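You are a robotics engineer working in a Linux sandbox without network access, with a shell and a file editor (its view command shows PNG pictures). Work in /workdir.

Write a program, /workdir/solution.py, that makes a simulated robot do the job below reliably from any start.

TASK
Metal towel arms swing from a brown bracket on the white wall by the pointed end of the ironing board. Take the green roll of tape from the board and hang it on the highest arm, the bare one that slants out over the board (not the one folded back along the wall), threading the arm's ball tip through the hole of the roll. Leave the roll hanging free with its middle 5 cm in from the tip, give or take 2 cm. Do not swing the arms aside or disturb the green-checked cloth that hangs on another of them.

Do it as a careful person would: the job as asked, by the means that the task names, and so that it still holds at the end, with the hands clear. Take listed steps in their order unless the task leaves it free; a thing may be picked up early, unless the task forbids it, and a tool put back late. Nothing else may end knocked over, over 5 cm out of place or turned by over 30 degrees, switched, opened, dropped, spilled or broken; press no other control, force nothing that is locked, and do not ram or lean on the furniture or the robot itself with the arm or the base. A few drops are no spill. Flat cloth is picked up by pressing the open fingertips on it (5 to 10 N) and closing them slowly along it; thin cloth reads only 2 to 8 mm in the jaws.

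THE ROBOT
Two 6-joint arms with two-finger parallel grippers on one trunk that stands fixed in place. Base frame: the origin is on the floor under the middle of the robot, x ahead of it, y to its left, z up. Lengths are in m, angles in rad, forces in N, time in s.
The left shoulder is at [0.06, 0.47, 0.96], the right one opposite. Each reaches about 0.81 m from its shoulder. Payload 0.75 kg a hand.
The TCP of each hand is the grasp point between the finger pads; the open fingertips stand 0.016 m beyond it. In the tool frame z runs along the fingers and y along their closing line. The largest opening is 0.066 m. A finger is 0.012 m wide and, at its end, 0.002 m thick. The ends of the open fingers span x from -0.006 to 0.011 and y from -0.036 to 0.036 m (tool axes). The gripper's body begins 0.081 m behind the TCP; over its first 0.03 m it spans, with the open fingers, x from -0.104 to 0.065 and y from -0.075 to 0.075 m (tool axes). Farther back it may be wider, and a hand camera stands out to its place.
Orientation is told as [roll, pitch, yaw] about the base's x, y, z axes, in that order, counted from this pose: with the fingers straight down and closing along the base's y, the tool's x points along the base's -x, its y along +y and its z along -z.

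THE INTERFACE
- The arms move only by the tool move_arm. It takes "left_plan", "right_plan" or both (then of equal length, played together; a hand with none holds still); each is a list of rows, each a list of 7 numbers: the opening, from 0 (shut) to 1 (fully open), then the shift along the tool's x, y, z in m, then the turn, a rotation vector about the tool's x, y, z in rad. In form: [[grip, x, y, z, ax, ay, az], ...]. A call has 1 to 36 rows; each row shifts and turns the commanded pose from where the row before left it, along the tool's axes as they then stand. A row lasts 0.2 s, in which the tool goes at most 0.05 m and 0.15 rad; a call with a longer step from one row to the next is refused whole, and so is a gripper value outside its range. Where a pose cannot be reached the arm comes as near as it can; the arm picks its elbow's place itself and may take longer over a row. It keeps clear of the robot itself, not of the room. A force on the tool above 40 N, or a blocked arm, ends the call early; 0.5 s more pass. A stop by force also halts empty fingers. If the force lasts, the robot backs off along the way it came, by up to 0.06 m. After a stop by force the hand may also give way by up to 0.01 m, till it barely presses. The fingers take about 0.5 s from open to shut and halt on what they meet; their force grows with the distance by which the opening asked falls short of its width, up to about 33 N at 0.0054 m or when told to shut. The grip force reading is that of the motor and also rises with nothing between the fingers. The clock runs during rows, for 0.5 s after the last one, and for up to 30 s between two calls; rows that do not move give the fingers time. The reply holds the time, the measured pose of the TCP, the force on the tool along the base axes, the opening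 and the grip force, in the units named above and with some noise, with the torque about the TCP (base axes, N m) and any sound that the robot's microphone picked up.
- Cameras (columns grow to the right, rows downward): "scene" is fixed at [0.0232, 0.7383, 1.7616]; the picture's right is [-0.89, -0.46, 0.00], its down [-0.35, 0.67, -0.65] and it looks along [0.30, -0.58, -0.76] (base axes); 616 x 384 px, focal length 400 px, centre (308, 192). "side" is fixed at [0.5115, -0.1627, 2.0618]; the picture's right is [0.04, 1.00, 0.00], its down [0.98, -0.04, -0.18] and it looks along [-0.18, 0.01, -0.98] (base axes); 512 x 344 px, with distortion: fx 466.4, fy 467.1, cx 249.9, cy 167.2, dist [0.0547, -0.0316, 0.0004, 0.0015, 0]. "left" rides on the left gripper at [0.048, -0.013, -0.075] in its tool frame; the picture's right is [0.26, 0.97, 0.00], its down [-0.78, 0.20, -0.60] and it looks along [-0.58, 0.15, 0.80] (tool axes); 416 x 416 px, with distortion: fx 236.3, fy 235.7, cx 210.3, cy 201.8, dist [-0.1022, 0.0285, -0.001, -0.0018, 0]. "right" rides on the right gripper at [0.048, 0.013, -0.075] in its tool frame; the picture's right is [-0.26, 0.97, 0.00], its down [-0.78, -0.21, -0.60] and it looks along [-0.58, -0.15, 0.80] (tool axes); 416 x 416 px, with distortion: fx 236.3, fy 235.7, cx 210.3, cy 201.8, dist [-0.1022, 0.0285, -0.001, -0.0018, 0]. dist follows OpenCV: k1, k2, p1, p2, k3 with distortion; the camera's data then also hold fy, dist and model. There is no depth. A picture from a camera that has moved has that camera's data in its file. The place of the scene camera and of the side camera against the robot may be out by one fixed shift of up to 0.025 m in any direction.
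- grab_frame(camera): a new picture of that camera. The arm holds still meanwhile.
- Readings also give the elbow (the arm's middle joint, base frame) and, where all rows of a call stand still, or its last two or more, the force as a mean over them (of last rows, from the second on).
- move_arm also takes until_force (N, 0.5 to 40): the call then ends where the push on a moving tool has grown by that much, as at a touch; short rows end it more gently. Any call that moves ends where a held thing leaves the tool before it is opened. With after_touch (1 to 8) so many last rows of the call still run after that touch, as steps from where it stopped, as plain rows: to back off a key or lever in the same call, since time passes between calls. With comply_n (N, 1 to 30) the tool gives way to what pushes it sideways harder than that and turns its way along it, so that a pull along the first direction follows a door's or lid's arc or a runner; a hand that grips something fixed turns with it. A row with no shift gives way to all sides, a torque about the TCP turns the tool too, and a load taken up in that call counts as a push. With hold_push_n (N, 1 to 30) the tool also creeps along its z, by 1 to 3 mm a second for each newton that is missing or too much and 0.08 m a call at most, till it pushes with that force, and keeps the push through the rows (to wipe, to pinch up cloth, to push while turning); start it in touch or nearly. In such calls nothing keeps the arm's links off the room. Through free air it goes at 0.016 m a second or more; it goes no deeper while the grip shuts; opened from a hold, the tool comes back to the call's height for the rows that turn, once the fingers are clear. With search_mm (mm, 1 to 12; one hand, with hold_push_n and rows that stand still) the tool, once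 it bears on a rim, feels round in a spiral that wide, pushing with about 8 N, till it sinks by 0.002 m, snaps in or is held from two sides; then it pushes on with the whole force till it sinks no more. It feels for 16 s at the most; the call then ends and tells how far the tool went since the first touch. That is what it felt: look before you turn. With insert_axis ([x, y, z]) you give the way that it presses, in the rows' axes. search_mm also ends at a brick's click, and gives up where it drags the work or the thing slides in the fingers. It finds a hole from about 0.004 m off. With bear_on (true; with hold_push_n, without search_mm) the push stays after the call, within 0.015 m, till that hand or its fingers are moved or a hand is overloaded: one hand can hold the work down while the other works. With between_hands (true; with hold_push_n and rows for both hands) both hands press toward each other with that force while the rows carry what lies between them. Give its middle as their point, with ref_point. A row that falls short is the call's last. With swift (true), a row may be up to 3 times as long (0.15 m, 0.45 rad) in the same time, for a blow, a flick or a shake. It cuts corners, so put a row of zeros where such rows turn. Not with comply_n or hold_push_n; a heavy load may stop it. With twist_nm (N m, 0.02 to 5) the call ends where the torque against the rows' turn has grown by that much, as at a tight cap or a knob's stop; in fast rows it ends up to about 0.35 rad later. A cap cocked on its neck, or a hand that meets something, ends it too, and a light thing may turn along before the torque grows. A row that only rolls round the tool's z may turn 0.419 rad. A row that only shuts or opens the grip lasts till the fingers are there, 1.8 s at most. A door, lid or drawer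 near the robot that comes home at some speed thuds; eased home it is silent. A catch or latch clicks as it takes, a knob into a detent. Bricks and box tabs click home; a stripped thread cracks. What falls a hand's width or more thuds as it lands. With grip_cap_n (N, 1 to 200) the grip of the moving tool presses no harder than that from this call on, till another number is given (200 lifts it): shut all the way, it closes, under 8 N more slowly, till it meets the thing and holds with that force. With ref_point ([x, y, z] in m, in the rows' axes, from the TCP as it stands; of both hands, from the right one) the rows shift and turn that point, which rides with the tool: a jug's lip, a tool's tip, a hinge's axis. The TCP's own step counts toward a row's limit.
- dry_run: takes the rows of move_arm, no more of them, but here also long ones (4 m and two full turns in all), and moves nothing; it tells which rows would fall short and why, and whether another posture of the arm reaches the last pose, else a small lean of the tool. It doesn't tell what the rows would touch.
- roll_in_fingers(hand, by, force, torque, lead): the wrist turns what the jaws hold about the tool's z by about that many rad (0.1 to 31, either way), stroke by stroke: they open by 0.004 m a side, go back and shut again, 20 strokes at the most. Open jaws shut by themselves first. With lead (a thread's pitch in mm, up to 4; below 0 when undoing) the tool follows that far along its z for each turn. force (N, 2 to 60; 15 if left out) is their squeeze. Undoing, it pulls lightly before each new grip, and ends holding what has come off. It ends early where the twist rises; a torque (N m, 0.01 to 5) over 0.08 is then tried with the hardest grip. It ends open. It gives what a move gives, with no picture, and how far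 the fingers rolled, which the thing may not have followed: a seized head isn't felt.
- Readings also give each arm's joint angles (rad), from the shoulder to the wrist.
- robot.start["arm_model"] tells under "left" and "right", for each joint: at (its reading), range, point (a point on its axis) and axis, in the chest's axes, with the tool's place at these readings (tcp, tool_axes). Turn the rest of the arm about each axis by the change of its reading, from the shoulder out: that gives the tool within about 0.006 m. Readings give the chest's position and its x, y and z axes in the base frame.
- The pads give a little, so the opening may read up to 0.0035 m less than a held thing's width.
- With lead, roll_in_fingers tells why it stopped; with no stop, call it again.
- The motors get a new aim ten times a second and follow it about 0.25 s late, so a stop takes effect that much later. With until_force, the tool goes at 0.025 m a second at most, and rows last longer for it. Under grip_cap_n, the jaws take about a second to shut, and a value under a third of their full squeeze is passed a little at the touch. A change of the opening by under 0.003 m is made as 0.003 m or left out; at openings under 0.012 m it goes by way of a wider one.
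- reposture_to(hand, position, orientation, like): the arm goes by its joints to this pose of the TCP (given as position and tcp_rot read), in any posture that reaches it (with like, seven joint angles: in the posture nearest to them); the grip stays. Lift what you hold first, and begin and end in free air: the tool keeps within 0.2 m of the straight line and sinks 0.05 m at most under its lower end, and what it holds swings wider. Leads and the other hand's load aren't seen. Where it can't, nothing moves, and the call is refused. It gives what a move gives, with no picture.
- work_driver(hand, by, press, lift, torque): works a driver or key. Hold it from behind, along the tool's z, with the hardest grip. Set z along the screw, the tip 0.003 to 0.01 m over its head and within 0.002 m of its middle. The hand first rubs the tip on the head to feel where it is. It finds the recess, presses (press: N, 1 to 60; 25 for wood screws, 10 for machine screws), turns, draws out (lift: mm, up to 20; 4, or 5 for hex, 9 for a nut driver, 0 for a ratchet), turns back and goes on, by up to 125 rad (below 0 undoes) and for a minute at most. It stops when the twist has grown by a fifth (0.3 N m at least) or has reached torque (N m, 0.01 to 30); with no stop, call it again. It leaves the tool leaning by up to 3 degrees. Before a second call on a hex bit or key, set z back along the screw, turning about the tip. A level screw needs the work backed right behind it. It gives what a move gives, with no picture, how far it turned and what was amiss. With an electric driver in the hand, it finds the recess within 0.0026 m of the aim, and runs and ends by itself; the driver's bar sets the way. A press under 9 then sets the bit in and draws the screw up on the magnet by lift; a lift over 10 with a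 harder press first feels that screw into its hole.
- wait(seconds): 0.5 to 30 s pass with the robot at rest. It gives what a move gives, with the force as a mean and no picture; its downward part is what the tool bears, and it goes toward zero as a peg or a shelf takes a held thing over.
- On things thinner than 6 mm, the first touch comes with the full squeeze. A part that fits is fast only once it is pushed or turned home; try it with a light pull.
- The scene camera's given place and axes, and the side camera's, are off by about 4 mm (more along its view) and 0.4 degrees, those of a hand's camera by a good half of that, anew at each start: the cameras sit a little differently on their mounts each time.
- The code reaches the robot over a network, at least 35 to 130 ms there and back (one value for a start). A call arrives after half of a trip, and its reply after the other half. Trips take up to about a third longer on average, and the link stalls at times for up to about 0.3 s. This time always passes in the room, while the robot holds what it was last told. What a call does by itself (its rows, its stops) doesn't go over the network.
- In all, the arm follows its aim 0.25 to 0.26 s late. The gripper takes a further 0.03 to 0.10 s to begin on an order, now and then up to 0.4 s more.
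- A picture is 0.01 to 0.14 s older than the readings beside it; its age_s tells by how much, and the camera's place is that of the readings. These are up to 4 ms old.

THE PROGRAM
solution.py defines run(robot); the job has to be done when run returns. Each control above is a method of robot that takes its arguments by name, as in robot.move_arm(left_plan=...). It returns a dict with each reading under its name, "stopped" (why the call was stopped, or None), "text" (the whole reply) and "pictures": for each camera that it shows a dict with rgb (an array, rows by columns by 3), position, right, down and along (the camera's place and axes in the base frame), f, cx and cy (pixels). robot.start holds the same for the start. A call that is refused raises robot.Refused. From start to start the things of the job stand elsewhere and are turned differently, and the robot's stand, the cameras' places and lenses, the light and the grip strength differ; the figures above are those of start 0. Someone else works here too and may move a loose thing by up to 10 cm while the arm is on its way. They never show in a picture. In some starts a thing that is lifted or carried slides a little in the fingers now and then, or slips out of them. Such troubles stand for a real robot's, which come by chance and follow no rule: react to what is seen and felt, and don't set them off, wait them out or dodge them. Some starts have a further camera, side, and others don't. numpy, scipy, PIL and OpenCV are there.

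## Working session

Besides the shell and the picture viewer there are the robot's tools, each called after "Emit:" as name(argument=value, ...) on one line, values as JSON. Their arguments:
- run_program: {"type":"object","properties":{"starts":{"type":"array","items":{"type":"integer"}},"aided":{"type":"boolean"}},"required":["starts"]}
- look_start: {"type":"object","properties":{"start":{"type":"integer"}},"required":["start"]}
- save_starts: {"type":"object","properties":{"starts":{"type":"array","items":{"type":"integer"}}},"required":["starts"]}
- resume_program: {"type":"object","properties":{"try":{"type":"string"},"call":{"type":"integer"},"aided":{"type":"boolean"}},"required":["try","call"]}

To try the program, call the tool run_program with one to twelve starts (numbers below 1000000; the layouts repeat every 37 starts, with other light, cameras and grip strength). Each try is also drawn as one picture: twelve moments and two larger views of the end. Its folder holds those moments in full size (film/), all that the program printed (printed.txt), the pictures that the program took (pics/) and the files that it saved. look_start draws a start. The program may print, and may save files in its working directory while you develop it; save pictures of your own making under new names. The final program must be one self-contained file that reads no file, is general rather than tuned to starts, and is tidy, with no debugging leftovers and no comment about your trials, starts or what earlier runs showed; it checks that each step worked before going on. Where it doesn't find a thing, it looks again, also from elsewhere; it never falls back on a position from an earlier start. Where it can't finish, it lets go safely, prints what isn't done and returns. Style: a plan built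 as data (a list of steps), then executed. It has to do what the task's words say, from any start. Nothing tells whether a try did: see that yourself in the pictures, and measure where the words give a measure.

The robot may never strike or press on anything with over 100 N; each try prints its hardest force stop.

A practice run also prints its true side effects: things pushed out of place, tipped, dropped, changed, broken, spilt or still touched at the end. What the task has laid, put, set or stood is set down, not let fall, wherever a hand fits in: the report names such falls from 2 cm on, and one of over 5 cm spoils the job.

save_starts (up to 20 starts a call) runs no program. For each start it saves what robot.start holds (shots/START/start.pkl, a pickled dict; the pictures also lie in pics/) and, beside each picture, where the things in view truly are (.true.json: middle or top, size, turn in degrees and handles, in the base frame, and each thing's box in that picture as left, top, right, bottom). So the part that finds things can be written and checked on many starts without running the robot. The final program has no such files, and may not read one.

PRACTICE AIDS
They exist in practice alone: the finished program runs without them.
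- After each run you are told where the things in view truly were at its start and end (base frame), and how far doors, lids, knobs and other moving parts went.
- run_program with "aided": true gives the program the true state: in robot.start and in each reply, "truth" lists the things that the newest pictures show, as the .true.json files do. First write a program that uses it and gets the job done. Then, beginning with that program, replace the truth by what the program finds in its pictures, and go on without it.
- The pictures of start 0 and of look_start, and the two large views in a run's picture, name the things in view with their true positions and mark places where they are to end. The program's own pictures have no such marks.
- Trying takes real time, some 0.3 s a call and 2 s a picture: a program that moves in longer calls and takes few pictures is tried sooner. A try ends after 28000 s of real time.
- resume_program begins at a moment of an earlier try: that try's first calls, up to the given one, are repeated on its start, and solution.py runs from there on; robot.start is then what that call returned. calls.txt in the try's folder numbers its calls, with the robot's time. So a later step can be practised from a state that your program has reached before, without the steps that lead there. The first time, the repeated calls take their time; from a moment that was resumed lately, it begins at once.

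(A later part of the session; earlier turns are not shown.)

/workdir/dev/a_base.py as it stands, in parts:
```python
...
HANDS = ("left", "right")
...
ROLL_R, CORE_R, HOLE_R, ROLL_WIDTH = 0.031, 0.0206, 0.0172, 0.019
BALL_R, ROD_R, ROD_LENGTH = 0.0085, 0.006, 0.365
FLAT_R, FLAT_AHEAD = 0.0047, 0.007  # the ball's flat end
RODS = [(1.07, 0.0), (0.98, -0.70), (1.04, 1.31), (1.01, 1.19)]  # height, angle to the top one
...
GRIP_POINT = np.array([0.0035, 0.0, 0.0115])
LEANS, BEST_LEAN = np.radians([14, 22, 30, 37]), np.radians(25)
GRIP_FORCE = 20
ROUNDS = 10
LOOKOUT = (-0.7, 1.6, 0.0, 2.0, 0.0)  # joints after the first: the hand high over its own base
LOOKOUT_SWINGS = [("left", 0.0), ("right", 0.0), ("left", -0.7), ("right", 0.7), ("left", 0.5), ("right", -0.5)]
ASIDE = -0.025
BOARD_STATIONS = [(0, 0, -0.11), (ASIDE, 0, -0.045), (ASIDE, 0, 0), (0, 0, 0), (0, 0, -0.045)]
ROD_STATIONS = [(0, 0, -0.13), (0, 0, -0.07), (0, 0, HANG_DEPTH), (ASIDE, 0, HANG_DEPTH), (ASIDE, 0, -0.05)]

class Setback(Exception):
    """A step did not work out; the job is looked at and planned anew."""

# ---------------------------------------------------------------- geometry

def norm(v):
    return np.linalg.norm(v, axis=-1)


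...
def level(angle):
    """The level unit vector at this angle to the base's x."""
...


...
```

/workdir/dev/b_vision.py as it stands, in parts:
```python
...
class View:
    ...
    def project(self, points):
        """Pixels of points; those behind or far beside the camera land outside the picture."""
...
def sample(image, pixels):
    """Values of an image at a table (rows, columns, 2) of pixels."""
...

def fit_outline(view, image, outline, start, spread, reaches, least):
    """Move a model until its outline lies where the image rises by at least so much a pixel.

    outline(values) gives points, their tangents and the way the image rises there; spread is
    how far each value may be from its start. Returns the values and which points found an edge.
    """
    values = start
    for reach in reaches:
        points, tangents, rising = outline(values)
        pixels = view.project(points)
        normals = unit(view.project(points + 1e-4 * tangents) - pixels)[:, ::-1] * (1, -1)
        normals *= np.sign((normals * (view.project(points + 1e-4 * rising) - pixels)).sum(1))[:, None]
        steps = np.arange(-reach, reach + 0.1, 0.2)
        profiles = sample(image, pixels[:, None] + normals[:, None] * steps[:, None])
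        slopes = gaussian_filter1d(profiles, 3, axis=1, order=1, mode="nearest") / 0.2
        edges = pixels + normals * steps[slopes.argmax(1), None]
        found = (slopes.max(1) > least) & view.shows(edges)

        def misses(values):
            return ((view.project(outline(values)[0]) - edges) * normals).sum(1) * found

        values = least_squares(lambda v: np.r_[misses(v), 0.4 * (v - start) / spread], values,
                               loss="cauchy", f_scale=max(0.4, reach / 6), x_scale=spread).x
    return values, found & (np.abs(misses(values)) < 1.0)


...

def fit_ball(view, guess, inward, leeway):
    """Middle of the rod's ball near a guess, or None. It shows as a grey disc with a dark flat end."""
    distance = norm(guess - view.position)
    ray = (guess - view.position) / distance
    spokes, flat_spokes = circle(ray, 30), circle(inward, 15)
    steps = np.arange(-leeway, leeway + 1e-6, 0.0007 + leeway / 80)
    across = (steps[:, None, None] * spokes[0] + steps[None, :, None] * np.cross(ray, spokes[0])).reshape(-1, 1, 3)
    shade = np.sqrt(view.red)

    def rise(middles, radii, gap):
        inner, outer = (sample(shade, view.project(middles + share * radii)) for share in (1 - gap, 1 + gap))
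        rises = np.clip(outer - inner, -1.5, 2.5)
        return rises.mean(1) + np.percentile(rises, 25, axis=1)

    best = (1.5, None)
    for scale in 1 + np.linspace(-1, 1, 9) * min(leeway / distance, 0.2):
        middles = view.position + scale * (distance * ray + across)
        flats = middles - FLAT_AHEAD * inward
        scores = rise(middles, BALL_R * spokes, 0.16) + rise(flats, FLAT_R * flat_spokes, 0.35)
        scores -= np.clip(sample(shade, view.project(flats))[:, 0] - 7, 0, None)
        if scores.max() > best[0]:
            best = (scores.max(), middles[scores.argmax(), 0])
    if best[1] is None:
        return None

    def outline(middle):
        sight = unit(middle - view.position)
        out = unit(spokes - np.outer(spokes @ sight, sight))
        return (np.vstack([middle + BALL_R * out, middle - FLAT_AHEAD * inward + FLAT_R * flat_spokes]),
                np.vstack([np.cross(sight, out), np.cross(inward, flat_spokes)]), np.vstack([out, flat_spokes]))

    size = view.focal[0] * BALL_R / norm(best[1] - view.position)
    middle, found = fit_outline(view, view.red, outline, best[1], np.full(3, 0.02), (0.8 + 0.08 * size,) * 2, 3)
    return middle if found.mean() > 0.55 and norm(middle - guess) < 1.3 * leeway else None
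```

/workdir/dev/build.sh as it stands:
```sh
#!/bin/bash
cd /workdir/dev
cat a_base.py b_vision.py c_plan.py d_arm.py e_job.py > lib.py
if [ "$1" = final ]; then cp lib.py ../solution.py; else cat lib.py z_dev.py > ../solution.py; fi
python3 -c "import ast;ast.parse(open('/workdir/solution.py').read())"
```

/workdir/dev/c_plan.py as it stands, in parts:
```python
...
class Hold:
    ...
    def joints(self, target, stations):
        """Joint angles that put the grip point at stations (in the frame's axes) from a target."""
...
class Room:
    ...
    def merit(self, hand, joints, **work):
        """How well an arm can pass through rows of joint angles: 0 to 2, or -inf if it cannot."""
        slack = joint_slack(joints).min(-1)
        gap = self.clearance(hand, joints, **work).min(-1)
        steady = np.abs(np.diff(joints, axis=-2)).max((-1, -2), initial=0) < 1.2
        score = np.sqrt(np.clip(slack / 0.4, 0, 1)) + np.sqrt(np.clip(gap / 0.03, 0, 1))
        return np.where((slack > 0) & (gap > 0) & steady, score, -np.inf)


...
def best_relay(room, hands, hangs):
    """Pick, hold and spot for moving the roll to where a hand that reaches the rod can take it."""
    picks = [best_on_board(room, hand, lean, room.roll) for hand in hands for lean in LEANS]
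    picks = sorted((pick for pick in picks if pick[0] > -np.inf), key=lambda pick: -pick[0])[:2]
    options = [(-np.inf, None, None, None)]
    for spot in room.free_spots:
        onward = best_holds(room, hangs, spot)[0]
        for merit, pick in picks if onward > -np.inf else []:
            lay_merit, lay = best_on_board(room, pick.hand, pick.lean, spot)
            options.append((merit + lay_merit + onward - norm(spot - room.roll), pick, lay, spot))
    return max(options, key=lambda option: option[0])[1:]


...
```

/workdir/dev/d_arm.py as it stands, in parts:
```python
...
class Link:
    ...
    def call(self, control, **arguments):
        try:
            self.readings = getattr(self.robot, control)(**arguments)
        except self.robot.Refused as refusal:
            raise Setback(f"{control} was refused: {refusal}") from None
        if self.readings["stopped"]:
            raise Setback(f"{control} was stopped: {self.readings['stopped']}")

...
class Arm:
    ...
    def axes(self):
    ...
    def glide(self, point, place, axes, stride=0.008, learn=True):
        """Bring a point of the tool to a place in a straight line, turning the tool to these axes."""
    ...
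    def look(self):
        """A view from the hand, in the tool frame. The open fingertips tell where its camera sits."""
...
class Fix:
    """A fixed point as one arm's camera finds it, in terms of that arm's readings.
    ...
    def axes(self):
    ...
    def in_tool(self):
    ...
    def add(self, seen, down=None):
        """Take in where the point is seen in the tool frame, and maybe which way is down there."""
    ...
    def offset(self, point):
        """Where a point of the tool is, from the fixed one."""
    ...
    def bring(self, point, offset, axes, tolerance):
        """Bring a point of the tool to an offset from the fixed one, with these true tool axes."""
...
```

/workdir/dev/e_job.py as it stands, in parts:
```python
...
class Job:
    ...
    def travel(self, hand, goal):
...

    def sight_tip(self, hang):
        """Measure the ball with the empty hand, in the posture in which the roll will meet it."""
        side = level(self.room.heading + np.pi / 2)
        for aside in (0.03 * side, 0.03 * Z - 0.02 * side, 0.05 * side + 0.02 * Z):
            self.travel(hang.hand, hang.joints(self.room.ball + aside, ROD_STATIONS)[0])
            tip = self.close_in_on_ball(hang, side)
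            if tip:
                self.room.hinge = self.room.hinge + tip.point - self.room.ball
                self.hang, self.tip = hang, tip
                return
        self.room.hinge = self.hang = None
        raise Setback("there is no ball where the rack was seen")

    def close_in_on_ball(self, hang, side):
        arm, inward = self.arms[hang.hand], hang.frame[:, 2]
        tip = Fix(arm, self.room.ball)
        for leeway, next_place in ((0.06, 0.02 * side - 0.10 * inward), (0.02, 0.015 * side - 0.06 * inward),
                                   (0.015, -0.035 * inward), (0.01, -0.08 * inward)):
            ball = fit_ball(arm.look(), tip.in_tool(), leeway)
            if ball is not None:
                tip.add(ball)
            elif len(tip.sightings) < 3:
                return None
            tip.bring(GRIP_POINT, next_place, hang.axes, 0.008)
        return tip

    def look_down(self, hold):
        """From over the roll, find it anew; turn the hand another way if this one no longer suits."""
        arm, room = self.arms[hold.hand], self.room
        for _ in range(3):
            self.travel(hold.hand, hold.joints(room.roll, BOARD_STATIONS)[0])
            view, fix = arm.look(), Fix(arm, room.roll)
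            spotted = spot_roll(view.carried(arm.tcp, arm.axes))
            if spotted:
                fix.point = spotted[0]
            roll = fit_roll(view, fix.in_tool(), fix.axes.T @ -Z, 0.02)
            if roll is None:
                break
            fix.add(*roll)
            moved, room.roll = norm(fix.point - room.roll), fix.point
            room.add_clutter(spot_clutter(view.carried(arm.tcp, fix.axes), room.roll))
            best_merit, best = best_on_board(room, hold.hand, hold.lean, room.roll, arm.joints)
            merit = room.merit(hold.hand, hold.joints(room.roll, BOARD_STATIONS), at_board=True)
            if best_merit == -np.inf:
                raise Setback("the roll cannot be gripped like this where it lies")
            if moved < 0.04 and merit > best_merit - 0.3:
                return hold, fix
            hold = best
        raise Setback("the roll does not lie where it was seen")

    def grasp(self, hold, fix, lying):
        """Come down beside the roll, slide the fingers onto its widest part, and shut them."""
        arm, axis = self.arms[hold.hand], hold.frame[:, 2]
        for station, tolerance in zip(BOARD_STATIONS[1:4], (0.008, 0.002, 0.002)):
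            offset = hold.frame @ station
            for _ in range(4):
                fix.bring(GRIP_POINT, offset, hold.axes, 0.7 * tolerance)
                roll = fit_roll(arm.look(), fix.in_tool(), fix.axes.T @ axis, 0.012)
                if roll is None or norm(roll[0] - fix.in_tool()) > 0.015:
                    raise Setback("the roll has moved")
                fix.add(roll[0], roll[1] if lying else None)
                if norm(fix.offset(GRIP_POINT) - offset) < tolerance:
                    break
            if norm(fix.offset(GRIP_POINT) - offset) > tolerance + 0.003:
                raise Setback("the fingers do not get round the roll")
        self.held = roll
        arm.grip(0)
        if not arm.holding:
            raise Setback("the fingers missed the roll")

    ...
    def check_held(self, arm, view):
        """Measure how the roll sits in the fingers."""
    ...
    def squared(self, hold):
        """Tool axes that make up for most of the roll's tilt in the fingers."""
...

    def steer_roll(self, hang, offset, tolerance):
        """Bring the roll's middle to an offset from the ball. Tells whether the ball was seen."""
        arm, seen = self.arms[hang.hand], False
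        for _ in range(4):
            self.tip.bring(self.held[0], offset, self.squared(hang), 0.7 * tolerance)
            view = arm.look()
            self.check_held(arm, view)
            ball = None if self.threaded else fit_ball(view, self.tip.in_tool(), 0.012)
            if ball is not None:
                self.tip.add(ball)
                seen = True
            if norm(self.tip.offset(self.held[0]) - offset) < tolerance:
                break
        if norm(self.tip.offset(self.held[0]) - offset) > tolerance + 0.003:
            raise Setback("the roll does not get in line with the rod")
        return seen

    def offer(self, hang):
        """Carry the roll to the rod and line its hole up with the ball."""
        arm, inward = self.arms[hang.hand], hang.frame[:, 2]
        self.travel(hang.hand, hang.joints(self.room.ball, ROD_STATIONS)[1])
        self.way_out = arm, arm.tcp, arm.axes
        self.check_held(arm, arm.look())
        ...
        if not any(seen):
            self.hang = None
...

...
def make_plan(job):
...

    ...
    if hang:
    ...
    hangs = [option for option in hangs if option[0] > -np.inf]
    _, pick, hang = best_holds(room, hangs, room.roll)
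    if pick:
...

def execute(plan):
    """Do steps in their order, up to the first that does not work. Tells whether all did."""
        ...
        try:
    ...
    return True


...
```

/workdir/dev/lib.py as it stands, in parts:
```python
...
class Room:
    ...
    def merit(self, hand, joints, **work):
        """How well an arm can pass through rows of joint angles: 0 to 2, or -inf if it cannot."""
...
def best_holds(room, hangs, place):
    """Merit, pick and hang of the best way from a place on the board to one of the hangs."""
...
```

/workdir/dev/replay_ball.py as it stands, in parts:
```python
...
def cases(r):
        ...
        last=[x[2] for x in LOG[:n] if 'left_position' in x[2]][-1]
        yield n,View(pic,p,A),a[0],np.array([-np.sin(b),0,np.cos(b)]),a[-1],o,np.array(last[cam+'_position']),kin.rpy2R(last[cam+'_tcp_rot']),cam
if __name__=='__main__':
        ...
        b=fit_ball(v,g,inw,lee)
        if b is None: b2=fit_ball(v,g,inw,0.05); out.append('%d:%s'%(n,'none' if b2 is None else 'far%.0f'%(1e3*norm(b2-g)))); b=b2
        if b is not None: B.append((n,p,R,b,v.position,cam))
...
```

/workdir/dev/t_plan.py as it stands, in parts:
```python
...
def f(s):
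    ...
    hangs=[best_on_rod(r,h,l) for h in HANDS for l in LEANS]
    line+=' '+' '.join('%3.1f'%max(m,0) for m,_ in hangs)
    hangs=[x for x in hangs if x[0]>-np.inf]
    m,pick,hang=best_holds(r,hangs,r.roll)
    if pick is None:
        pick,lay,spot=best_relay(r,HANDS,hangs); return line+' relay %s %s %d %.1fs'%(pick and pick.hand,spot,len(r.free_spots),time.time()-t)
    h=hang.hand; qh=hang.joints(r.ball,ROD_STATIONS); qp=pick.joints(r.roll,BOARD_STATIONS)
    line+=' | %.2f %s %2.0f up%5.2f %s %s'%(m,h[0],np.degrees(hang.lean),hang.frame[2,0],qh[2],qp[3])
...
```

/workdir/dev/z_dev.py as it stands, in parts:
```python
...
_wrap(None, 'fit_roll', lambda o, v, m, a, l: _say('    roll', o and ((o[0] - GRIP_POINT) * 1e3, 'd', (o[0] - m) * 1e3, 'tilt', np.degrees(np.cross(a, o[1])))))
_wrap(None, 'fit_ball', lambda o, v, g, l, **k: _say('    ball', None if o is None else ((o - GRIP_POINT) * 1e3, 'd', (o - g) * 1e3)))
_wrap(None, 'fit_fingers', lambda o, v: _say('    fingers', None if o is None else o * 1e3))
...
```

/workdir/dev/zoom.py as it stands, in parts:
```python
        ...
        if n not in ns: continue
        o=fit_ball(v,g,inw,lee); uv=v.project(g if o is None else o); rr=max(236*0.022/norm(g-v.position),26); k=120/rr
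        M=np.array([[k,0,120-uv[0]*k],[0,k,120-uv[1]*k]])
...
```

View /workdir/v.png

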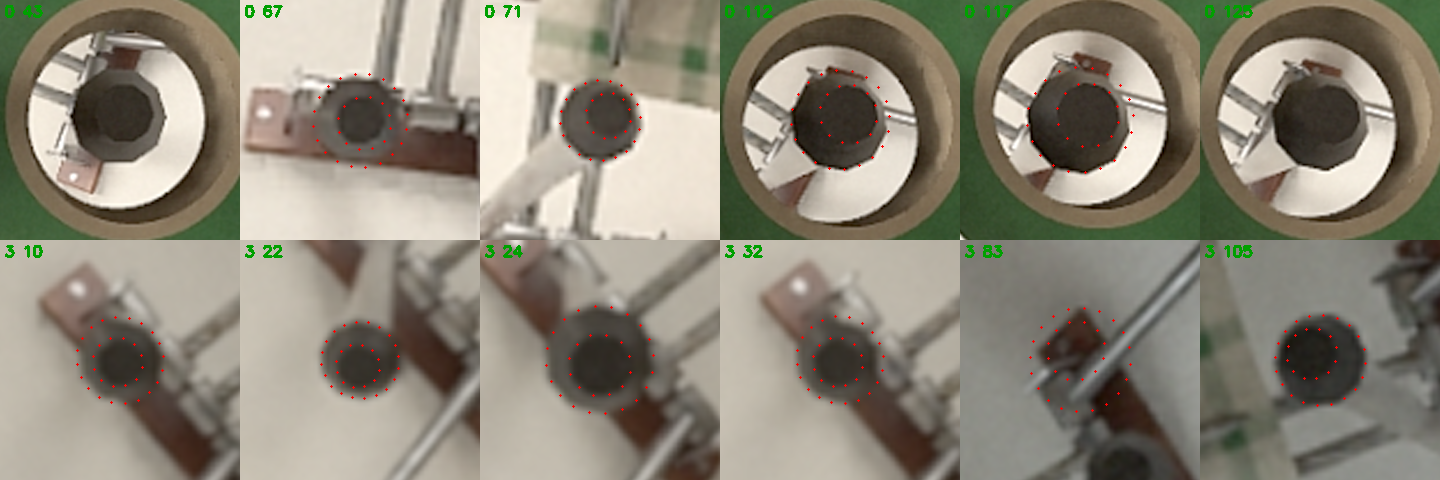

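```bash
cd /workdir/dev; python3 - <<'E'
s=open('b_vision.py').read()
s=s.replace("def fit_outline(view, image, outline, start, spread, reaches, least):","def fit_outline(view, image, outline, start, spread, reaches, least, tolerance=1.0):")
s=s.replace("(np.abs(misses(values)) < 1.0)","(np.abs(misses(values)) < tolerance)")
s=s.replace("""        scores -= np.clip(sample(shade, view.project(flats))[:, 0] - 7, 0, None)
""","""        scores -= sample(unlike, view.project(middles + 0.6 * BALL_R * spokes[::3])).mean(1)
""").replace("""    shade = np.sqrt(view.red)
""","""    shade = np.sqrt(view.red)
    unlike = np.clip(shade - 9.5, 0, None) + 8 * np.clip(-view.cool - 0.25, 0, None)
""")
s=s.replace("""    middle, found = fit_outline(view, view.red, outline, best[1], np.full(3, 0.02), (0.8 + 0.08 * size,) * 2, 3)
""","""    middle, found = fit_outline(view, view.red, outline, best[1], np.full(3, 0.02),
                                (0.8 + 0.08 * size,) * 2, 3, 0.5 + 0.05 * size)
""")
open('b_vision.py','w').write(s)
s=open('a_base.py').read()
s=s.replace("0.0085, 0.006","0.0084, 0.006").replace("0.0047, 0.007","0.0045, 0.007")
s=s.replace("GRIP_FORCE = 20\n","GRIP_FORCE = 20\nEASY_ELBOW = 1.15  # with a straighter elbow, friction alone reads as a force near the robot's limit\nRELAY_COST = 1.5\n")
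open('a_base.py','w').write(s)
s=open('c_plan.py').read()
s=s.replace('''rows of joint angles: 0 to 2, or -inf if it cannot."""''','''rows of joint angles: up to 2, or -inf if it cannot."""''')
s=s.replace("""        score = np.sqrt(np.clip(slack / 0.4, 0, 1)) + np.sqrt(np.clip(gap / 0.03, 0, 1))
""","""        strain = np.clip(EASY_ELBOW - joints[..., 2].min(-1), 0, None)
        score = np.sqrt(np.clip(slack / 0.4, 0, 1)) + np.sqrt(np.clip(gap / 0.03, 0, 1)) - 6 * strain ** 2
""")
s=s.replace('''"""Pick, hold and spot for moving''','''"""Merit, pick, hold and spot for moving''')
s=s.replace("""            options.append((merit + lay_merit + onward - norm(spot - room.roll), pick, lay, spot))
    return max(options, key=lambda option: option[0])[1:]""","""            total = merit + lay_merit - 4 + onward - norm(spot - room.roll) - RELAY_COST
            options.append((total, pick, lay, spot))
    return max(options, key=lambda option: option[0])""")
open('c_plan.py','w').write(s)
s=open('t_plan.py').read()
s=s.replace("""    if pick is None:
        pick,lay,spot=best_relay(r,HANDS,hangs); return line+' relay %s %s %d %.1fs'%(pick and pick.hand,spot,len(r.free_spots),time.time()-t)
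""","""    m2,pk,lay,spot=best_relay(r,HANDS,hangs); line+=' R%.1f'%m2
    if m2>m: return line+' relay (direct %.1f) %s %s %d %.1fs'%(m,pk and pk.hand,spot,len(r.free_spots),time.time()-t)
    if m>3.6: return line+' ok'
""").replace("%3.1f'%max(m,0)","%4.1f'%max(m,-1)")
open('t_plan.py','w').write(s)
E
./build.sh; OMP_NUM_THREADS=1 python3 t_plan.py | grep -v ok; python3 replay_ball.py $(cd ../runs; ls -d 006*) | cut -c1-420
```

```text
 0  2.1  1.5  1.5  1.9  1.9  2.1  2.2  2.2 R0.6 | 2.25 l 37 up 0.00 [-0.93  0.72  1.12 -2.1   0.49  0.58] [-0.74  0.75  1.11  0.32  0.7   2.61] rest [ 0.8  -0.25] 31/0.72 22/0.28  1/0.32 2.3s
 2  2.1  1.8  1.9  2.0  1.2  2.0  2.1  2.1 R-inf | 3.53 l 14 up 0.87 [-1.1   0.76  1.19  2.37  0.79  0.18] [-0.99  0.39  1.59  0.26  1.09  1.78] rest [ 1.   -0.25] 29/0.15 29/0.17  2/0.18 3.4s
 3 -1.0 -1.0 -1.0 -1.0  2.1  2.2  2.3  2.3 R1.8 relay (direct -inf) left [0.42 0.04 0.89] 14 0.4s
11  2.1  1.8  1.9  2.0  1.2  2.0  2.1  2.1 R0.4 | 2.10 l 37 up 0.34 [-0.81  0.75  1.2  -2.39  0.77  0.59] [-0.52  0.78  1.04  0.35  0.74  2.56] rest [ 1.   -0.25] 30/0.70 25/0.35  1/0.36 3.1s
14  2.1  2.1  1.9  1.7 -1.0 -1.0 -1.0 -1.0 R0.5 | 1.69 l 37 up-0.64 [-0.8   0.61  1.02 -0.42  0.37  1.44] [-0.43  0.79  1.03  0.27  0.72  2.7 ] rest [ 1.   -0.25] 31/0.66 25/0.24  1/0.25 2.8s
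18  1.0  1.5  1.2  0.4 -1.0 -1.0 -1.0 -1.0 R0.9 | 1.72 l 30 up 0.64 [-0.85  0.97  0.87 -2.79  0.63 -1.31] [-0.49  0.72  1.1   0.24  0.84  2.67] rest None 28/0.65 26/0.27  1/0.27 3.1s
21  0.7  0.3  0.1 -1.0  2.0  2.1  2.2  2.2 R-inf | 3.09 r 37 up-0.77 [ 0.9   0.33  1.42 -1.12  1.11  2.35] [0.98 0.72 1.15 0.42 0.72 2.44] rest [-1.   -0.25] 29/0.16 26/0.20  1/0.21 3.2s
23  0.7  0.3  0.1 -1.0  2.0  2.1  2.2  2.2 R1.6 | 2.00 l 14 up 0.87 [-0.98  0.99  0.75  2.76  0.41  0.92] [-0.63  0.55  1.34  0.13  1.05  2.58] rest None 29/0.22 27/0.28  2/0.30 3.4s
36  2.1  1.5  1.5  1.9  1.9  2.1  2.2  2.2 R1.9 | 3.44 l 14 up 0.87 [-1.14  0.77  1.18  2.63  0.67  1.02] [-0.54  0.45  1.5   0.23  1.05  2.11] rest [ 1.   -0.25] 30/0.69 28/0.37  2/0.39 3.6s
006_start0 left ['69:far62'] 10:236/-7 12:194/0 14:154/0 16:127/-0 38:143/-2 41:123/-0 43:98/2 67:205/-16 69:135/2 71:230/5 73:179/-1 75:229/2 77:176/0 83:236/-3 85:189/-1 87:152/-1 89:125/-1 108:140/-4 110:123/-0 112:93/-1 117:85/-1 120:87/0 125:97/3 140:217/-5 142:178/34 144:148/34 146:228/2 148:181/-1 150:150/-1 152:129/1 184:140/-1 188:121/2 190:95/3
006_start18 left [] 9:252/2 11:179/2 13:147/-0 15:124/-1 34:147/-1 36:125/-2 38:98/0
006_start21 right [] 9:244/-2 11:203/-1 13:156/-0 15:134/1 42:152/1 45:126/-2 47:102/2
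006_start27 left [] 9:244/1 11:186/-0 13:153/0 15:128/0 33:142/-0 35:122/1 50:225/-1 52:187/-0 54:154/0 56:129/-0 79:144/-1 81:122/0 97:226/-0 99:185/-1 101:154/-0 103:129/-0 119:148/-1 121:125/0 123:98/1 126:97/1
006_start3 left ['14:far25', '24:far28', '26:far36', '89:far31'] 10:221/-11 12:187/1 14:131/-2 16:241/4 18:172/-0 20:149/24 22:242/7 24:168/-2 26:122/4 32:226/-5 34:183/-1 36:146/-3 38:124/1
006_start3 right ['14:far25', '24:far28', '26:far36', '89:far31'] 83:190/-25 85:174/30 87:148/29 89:103/1 101:195/-2 103:189/-3 105:207/4 107:183/-1 109:151/-1 111:128/-1 130:146/-1 132:124/0 134:98/2
006_start7 left [] 7:242/3 9:176/-1 11:153/-0 13:126/-0 31:143/-1 33:123/-0 35:96/1
```

```bash
cd /workdir/dev; python3 - <<'E'
s=open('b_vision.py').read()
s=s.replace("    for scale in 1 + np.linspace(-1, 1, 9) * min(leeway / distance, 0.2):","    for scale in np.geomspace(0.75, 1.3, 12):")
s=s.replace("    return middle if found.mean() > 0.55 and norm(middle - guess) < 1.3 * leeway else None","    return middle if found.mean() > 0.55 else None")
s=s.replace('''"""Middle of the rod's ball near a guess, or None. It shows as a grey disc with a dark flat end."""''','''"""Middle of the rod's ball, seen as a grey disc with a dark flat end, near a guess; or None."""''')
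open('b_vision.py','w').write(s)

s=open('e_job.py').read()
a=s.index("    def sight_tip"); b=s.index("    def look_down")
s=s[:a]+'''    def sight_tip(self, hang):
        """Measure the ball with the empty hand, in the posture in which the roll will meet it.

        The camera begins beside the rod's line, from where the ball stands out against the wall.
        """
        arm, room = self.arms[hang.hand], self.room
        inward, side = hang.frame[:, 2], level(room.heading + np.pi / 2)
        camera = hang.axes @ (arm.camera - GRIP_POINT)
        camera -= (camera @ inward) * inward
        for aside in (0.05 * side - camera, 0.03 * side + 0.035 * Z - camera, -0.04 * side - camera, 0 * side):
            stations = [hang.frame.T @ aside * share - depth * Z for share, depth in SIGHTINGS]
            postures = hang.joints(room.ball, stations)
            if room.merit(hang.hand, postures, at_rod=True) == -np.inf:
                continue
            self.travel(hang.hand, postures[0])
            tip = self.close_in_on_ball(hang, stations)
            if tip:
                room.hinge = room.hinge + tip.point - room.ball
                self.hang, self.tip = hang, tip
                return
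        room.hinge = self.hang = None
        raise Setback("there is no ball where the rack was seen")

    def close_in_on_ball(self, hang, stations):
        """Follow the ball from station to station; None unless it stays in one place."""
        arm = self.arms[hang.hand]
        tip = Fix(arm, self.room.ball)
        for station, leeway in zip(stations[1:] + [ROD_STATIONS[1]], (0.06, 0.02, 0.012, 0.008)):
            guess = tip.in_tool()
            ball = fit_ball(arm.look(), guess, tip.axes.T @ hang.frame[:, 2], leeway)
            if ball is None or norm(ball - guess) > 2 * leeway:
                return None
            tip.add(ball)
            tip.bring(GRIP_POINT, hang.frame @ station, hang.axes, 0.008)
        return tip

'''+s[b:]
a=s.index("    def steer_roll"); b=s.index("    def offer")
s=s[:a]+'''    def steer_roll(self, hang, offset, tolerance):
        """Bring the roll's middle to an offset from the ball. Tells whether the ball was seen."""
        arm, tip, seen = self.arms[hang.hand], self.tip, False
        for _ in range(4):
            tip.bring(self.held[0], offset, self.squared(hang), 0.7 * tolerance)
            view = arm.look()
            self.check_held(arm, view)
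            ball = None if self.threaded else fit_ball(view, tip.in_tool(), tip.axes.T @ hang.frame[:, 2], 0.012)
            if ball is not None and norm(ball - tip.in_tool()) < 0.015:
                tip.add(ball)
                seen = True
            miss = norm(hang.frame.T @ (tip.offset(self.held[0]) - offset) * (1, 1, 0.4))
            if miss < tolerance:
                break
        if miss > tolerance + 0.003:
            raise Setback("the roll does not get in line with the rod")
        return seen

'''+s[b:]
open('e_job.py','w').write(s)
s=open('e_job.py').read()
a=s.index("    _, pick, hang = best_holds"); b=s.index("def execute")
s=s[:a]+'''    merit, pick, hang = best_holds(room, hangs, room.roll)
    relay_merit, relay_pick, lay, spot = best_relay(room, job.free_hands, hangs)
    if relay_merit > merit:
        path = [relay_pick.joints(room.roll, BOARD_STATIONS), lay.joints(spot, BOARD_STATIONS)]
        return [("make way", job.make_way, lay.hand, path),
                ("pick up the roll", job.pick, relay_pick),
                ("lay the roll within better reach", job.lay_down, lay, spot)]
    if merit == -np.inf:
        raise Setback("no hand can bring the roll to the rod")
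    at_rod, at_board = hang.joints(room.ball, ROD_STATIONS), pick.joints(room.roll, BOARD_STATIONS)
    return [("make way", job.make_way, hang.hand, [at_rod[0], at_board, at_rod[1:]]),
            *[("sight the tip", job.sight_tip, hang)] * (hang is not job.hang),
            ("pick up the roll", job.pick, pick),
            ("line the roll up", job.offer, hang),
            ("thread the tip through", job.thread, hang),
            ("let the roll hang", job.release, hang),
            ("check the roll", job.inspect, hang)]


'''+s[b:]
open('e_job.py','w').write(s)

s=open('a_base.py').read()
s=s.replace("ROD_STATIONS = ","SIGHTINGS = [(1.0, 0.13), (0.7, 0.095), (0.35, 0.06), (0.0, 0.035)]  # share of the way aside, distance\nROD_STATIONS = ")
s=s.replace('''

# ---------------------------------------------------------------- geometry''','''

class Stopped(Setback):
    """The robot ended a move early."""


# ---------------------------------------------------------------- geometry''')
open('a_base.py','w').write(s)
s=open('d_arm.py').read()
s=s.replace('raise Setback(f"{control} was stopped','raise Stopped(f"{control} was stopped')
s=s.replace('''        for _ in range(4):
            self.glide(point, place, axes)
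''','''        holding = self.holding
        for _ in range(4):
            try:
                self.glide(point, place, axes)
            except Stopped:
                if self.holding != holding or norm(self.tcp + self.axes @ point - place) > 0.006:
                    raise
                return
''')
open('d_arm.py','w').write(s)
s=open('z_dev.py').read()
s=s.replace("lambda o, v, g, l, **k:","lambda o, v, g, i, l:")
open('z_dev.py','w').write(s)
E
./build.sh; python3 replay_ball.py 006_start0 006_start3 | cut -c1-420; python3 zoom.py 006_start0:10,67,69,140,142,144 006_start3:10,20,26,83,85,87
```

```text
006_start0 left ['117:far18', '125:none'] 10:237/-6 12:194/1 14:154/1 16:127/0 38:143/-1 41:123/0 43:81/-14 67:203/-17 69:134/1 71:231/6 73:178/-1 75:230/4 77:176/1 83:236/-2 85:189/-0 87:153/1 89:125/-0 108:140/-3 110:123/0 112:93/-1 117:80/-5 120:87/0 140:217/-4 142:145/1 144:116/2 146:228/3 148:180/-1 150:151/0 152:129/2 184:140/-0 188:121/3 190:95/3
006_start3 left [] 10:219/-12 12:186/1 14:131/-1 16:241/7 18:172/1 20:126/2 22:242/8 24:169/-0 26:122/5 32:225/-6 34:183/-0 36:144/-3 38:118/-3
006_start3 right [] 83:187/-27 85:144/0 87:118/0 89:103/2 101:195/-1 103:189/-3 105:206/4 107:183/-1 109:151/-1 111:128/-0 130:146/-0 132:124/1 134:98/2
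```

View /workdir/v.png

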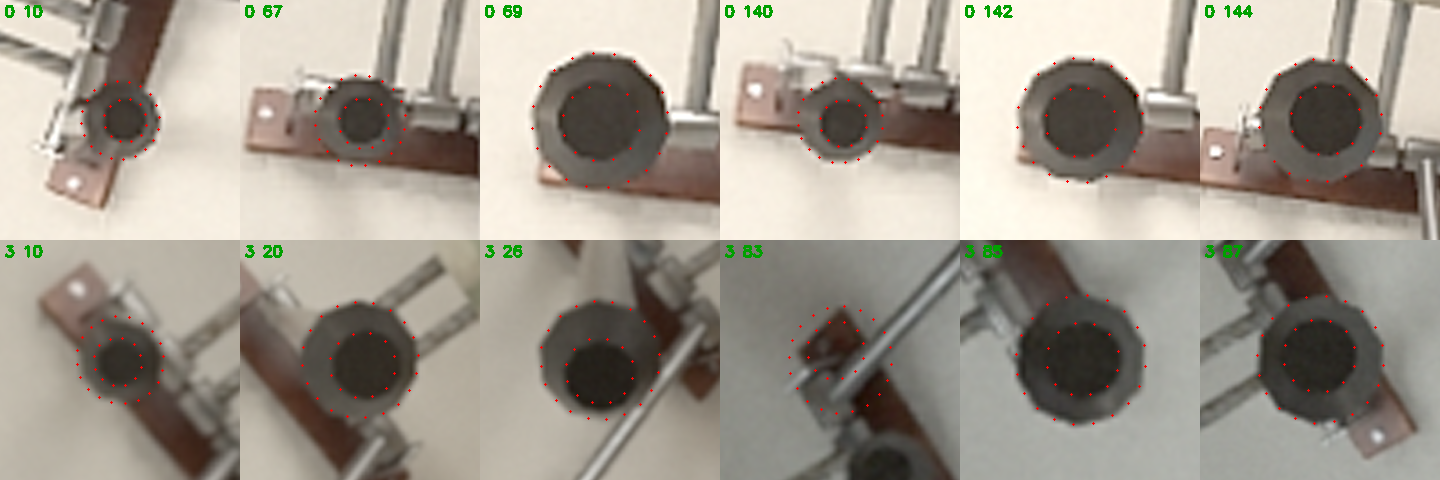

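```bash
cd /workdir/dev; python3 - <<'E'
s=open('b_vision.py').read()
s=s.replace("def fit_ball(view, guess, inward, leeway):","def fit_ball(view, guess, inward, leeway, depth_leeway):")
s=s.replace("    for scale in np.geomspace(0.75, 1.3, 12):","    for scale in np.exp(np.linspace(-1, 1, 11) * depth_leeway / distance):")
s=s.replace("""        return rises.mean(1) + np.percentile(rises, 25, axis=1)
""","""        return rises.mean(1) + np.percentile(rises, 25, axis=1) - unevenness * inner.std(1)
""").replace("def rise(middles, radii, gap):","def rise(middles, radii, gap, unevenness):")
s=s.replace("scores = rise(middles, BALL_R * spokes, 0.16) + rise(flats, FLAT_R * flat_spokes, 0.35)","scores = rise(middles, BALL_R * spokes, 0.16, 0.3) + rise(flats, FLAT_R * flat_spokes, 0.4, 2.0)")
s=s.replace("best = (1.5, None)","best = (1.0, None)")
open('b_vision.py','w').write(s)
s=open('e_job.py').read()
s=s.replace("hang.frame[:, 2], leeway)","hang.frame[:, 2], leeway, 0.025 + leeway / 2)")
s=s.replace("tip.axes.T @ hang.frame[:, 2], 0.012)","tip.axes.T @ hang.frame[:, 2], 0.012, 0.008)")
open('e_job.py','w').write(s)
s=open('z_dev.py').read()
s=s.replace("lambda o, v, g, i, l:","lambda o, v, g, *a:")
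open('z_dev.py','w').write(s)
s=open('replay_ball.py').read()
s=s.replace("np.cos(b)]),a[-1],o","np.cos(b)]),(tuple(a[2:]) if len(a)==4 else (a[-1],0.008 if last[cam+'_gripper_width']<0.064 else 0.05)),o").replace("fit_ball(v,g,inw,lee)","fit_ball(v,g,inw,*lee)").replace("inw,0.05)","inw,0.05,0.05)")
open('replay_ball.py','w').write(s)
E
sed -i 's/fit_ball(v,g,inw,lee)/fit_ball(v,g,inw,*lee)/' zoom.py
./build.sh; python3 replay_ball.py 006_start0 006_start3 006_start27 | cut -c1-420
```

```text
006_start0 left [] 10:237/-6 12:194/0 14:153/-0 16:127/-0 38:143/-1 41:123/-0 43:98/2 67:198/-23 69:134/1 71:231/5 73:179/-1 75:229/2 77:175/0 83:237/-2 85:188/-1 87:153/-0 89:125/-1 108:141/-3 110:122/-1 112:93/-1 117:89/3 120:87/0 125:97/3 140:217/-5 142:145/0 144:115/1 146:228/2 148:180/-2 150:151/-0 152:129/1 184:140/-1 188:121/2 190:95/3
006_start3 left [] 10:224/-8 12:186/1 14:131/-2 16:241/5 18:172/0 20:129/5 22:242/8 24:169/-1 26:122/4 32:218/-13 34:184/0 36:147/-1 38:119/-4
006_start3 right [] 83:215/-2 85:144/0 87:118/-0 89:104/2 101:196/-0 103:189/-3 105:206/4 107:182/-1 109:151/-1 111:128/-1 130:146/-0 132:124/0 134:98/2
006_start27 left [] 9:244/1 11:186/-0 13:153/0 15:128/-0 33:142/-0 35:122/1 50:226/0 52:187/-1 54:154/0 56:129/-1 79:143/-1 81:122/0 97:226/-0 99:186/-1 101:154/0 103:129/-1 119:148/-0 121:125/0 123:98/1 126:97/1
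```

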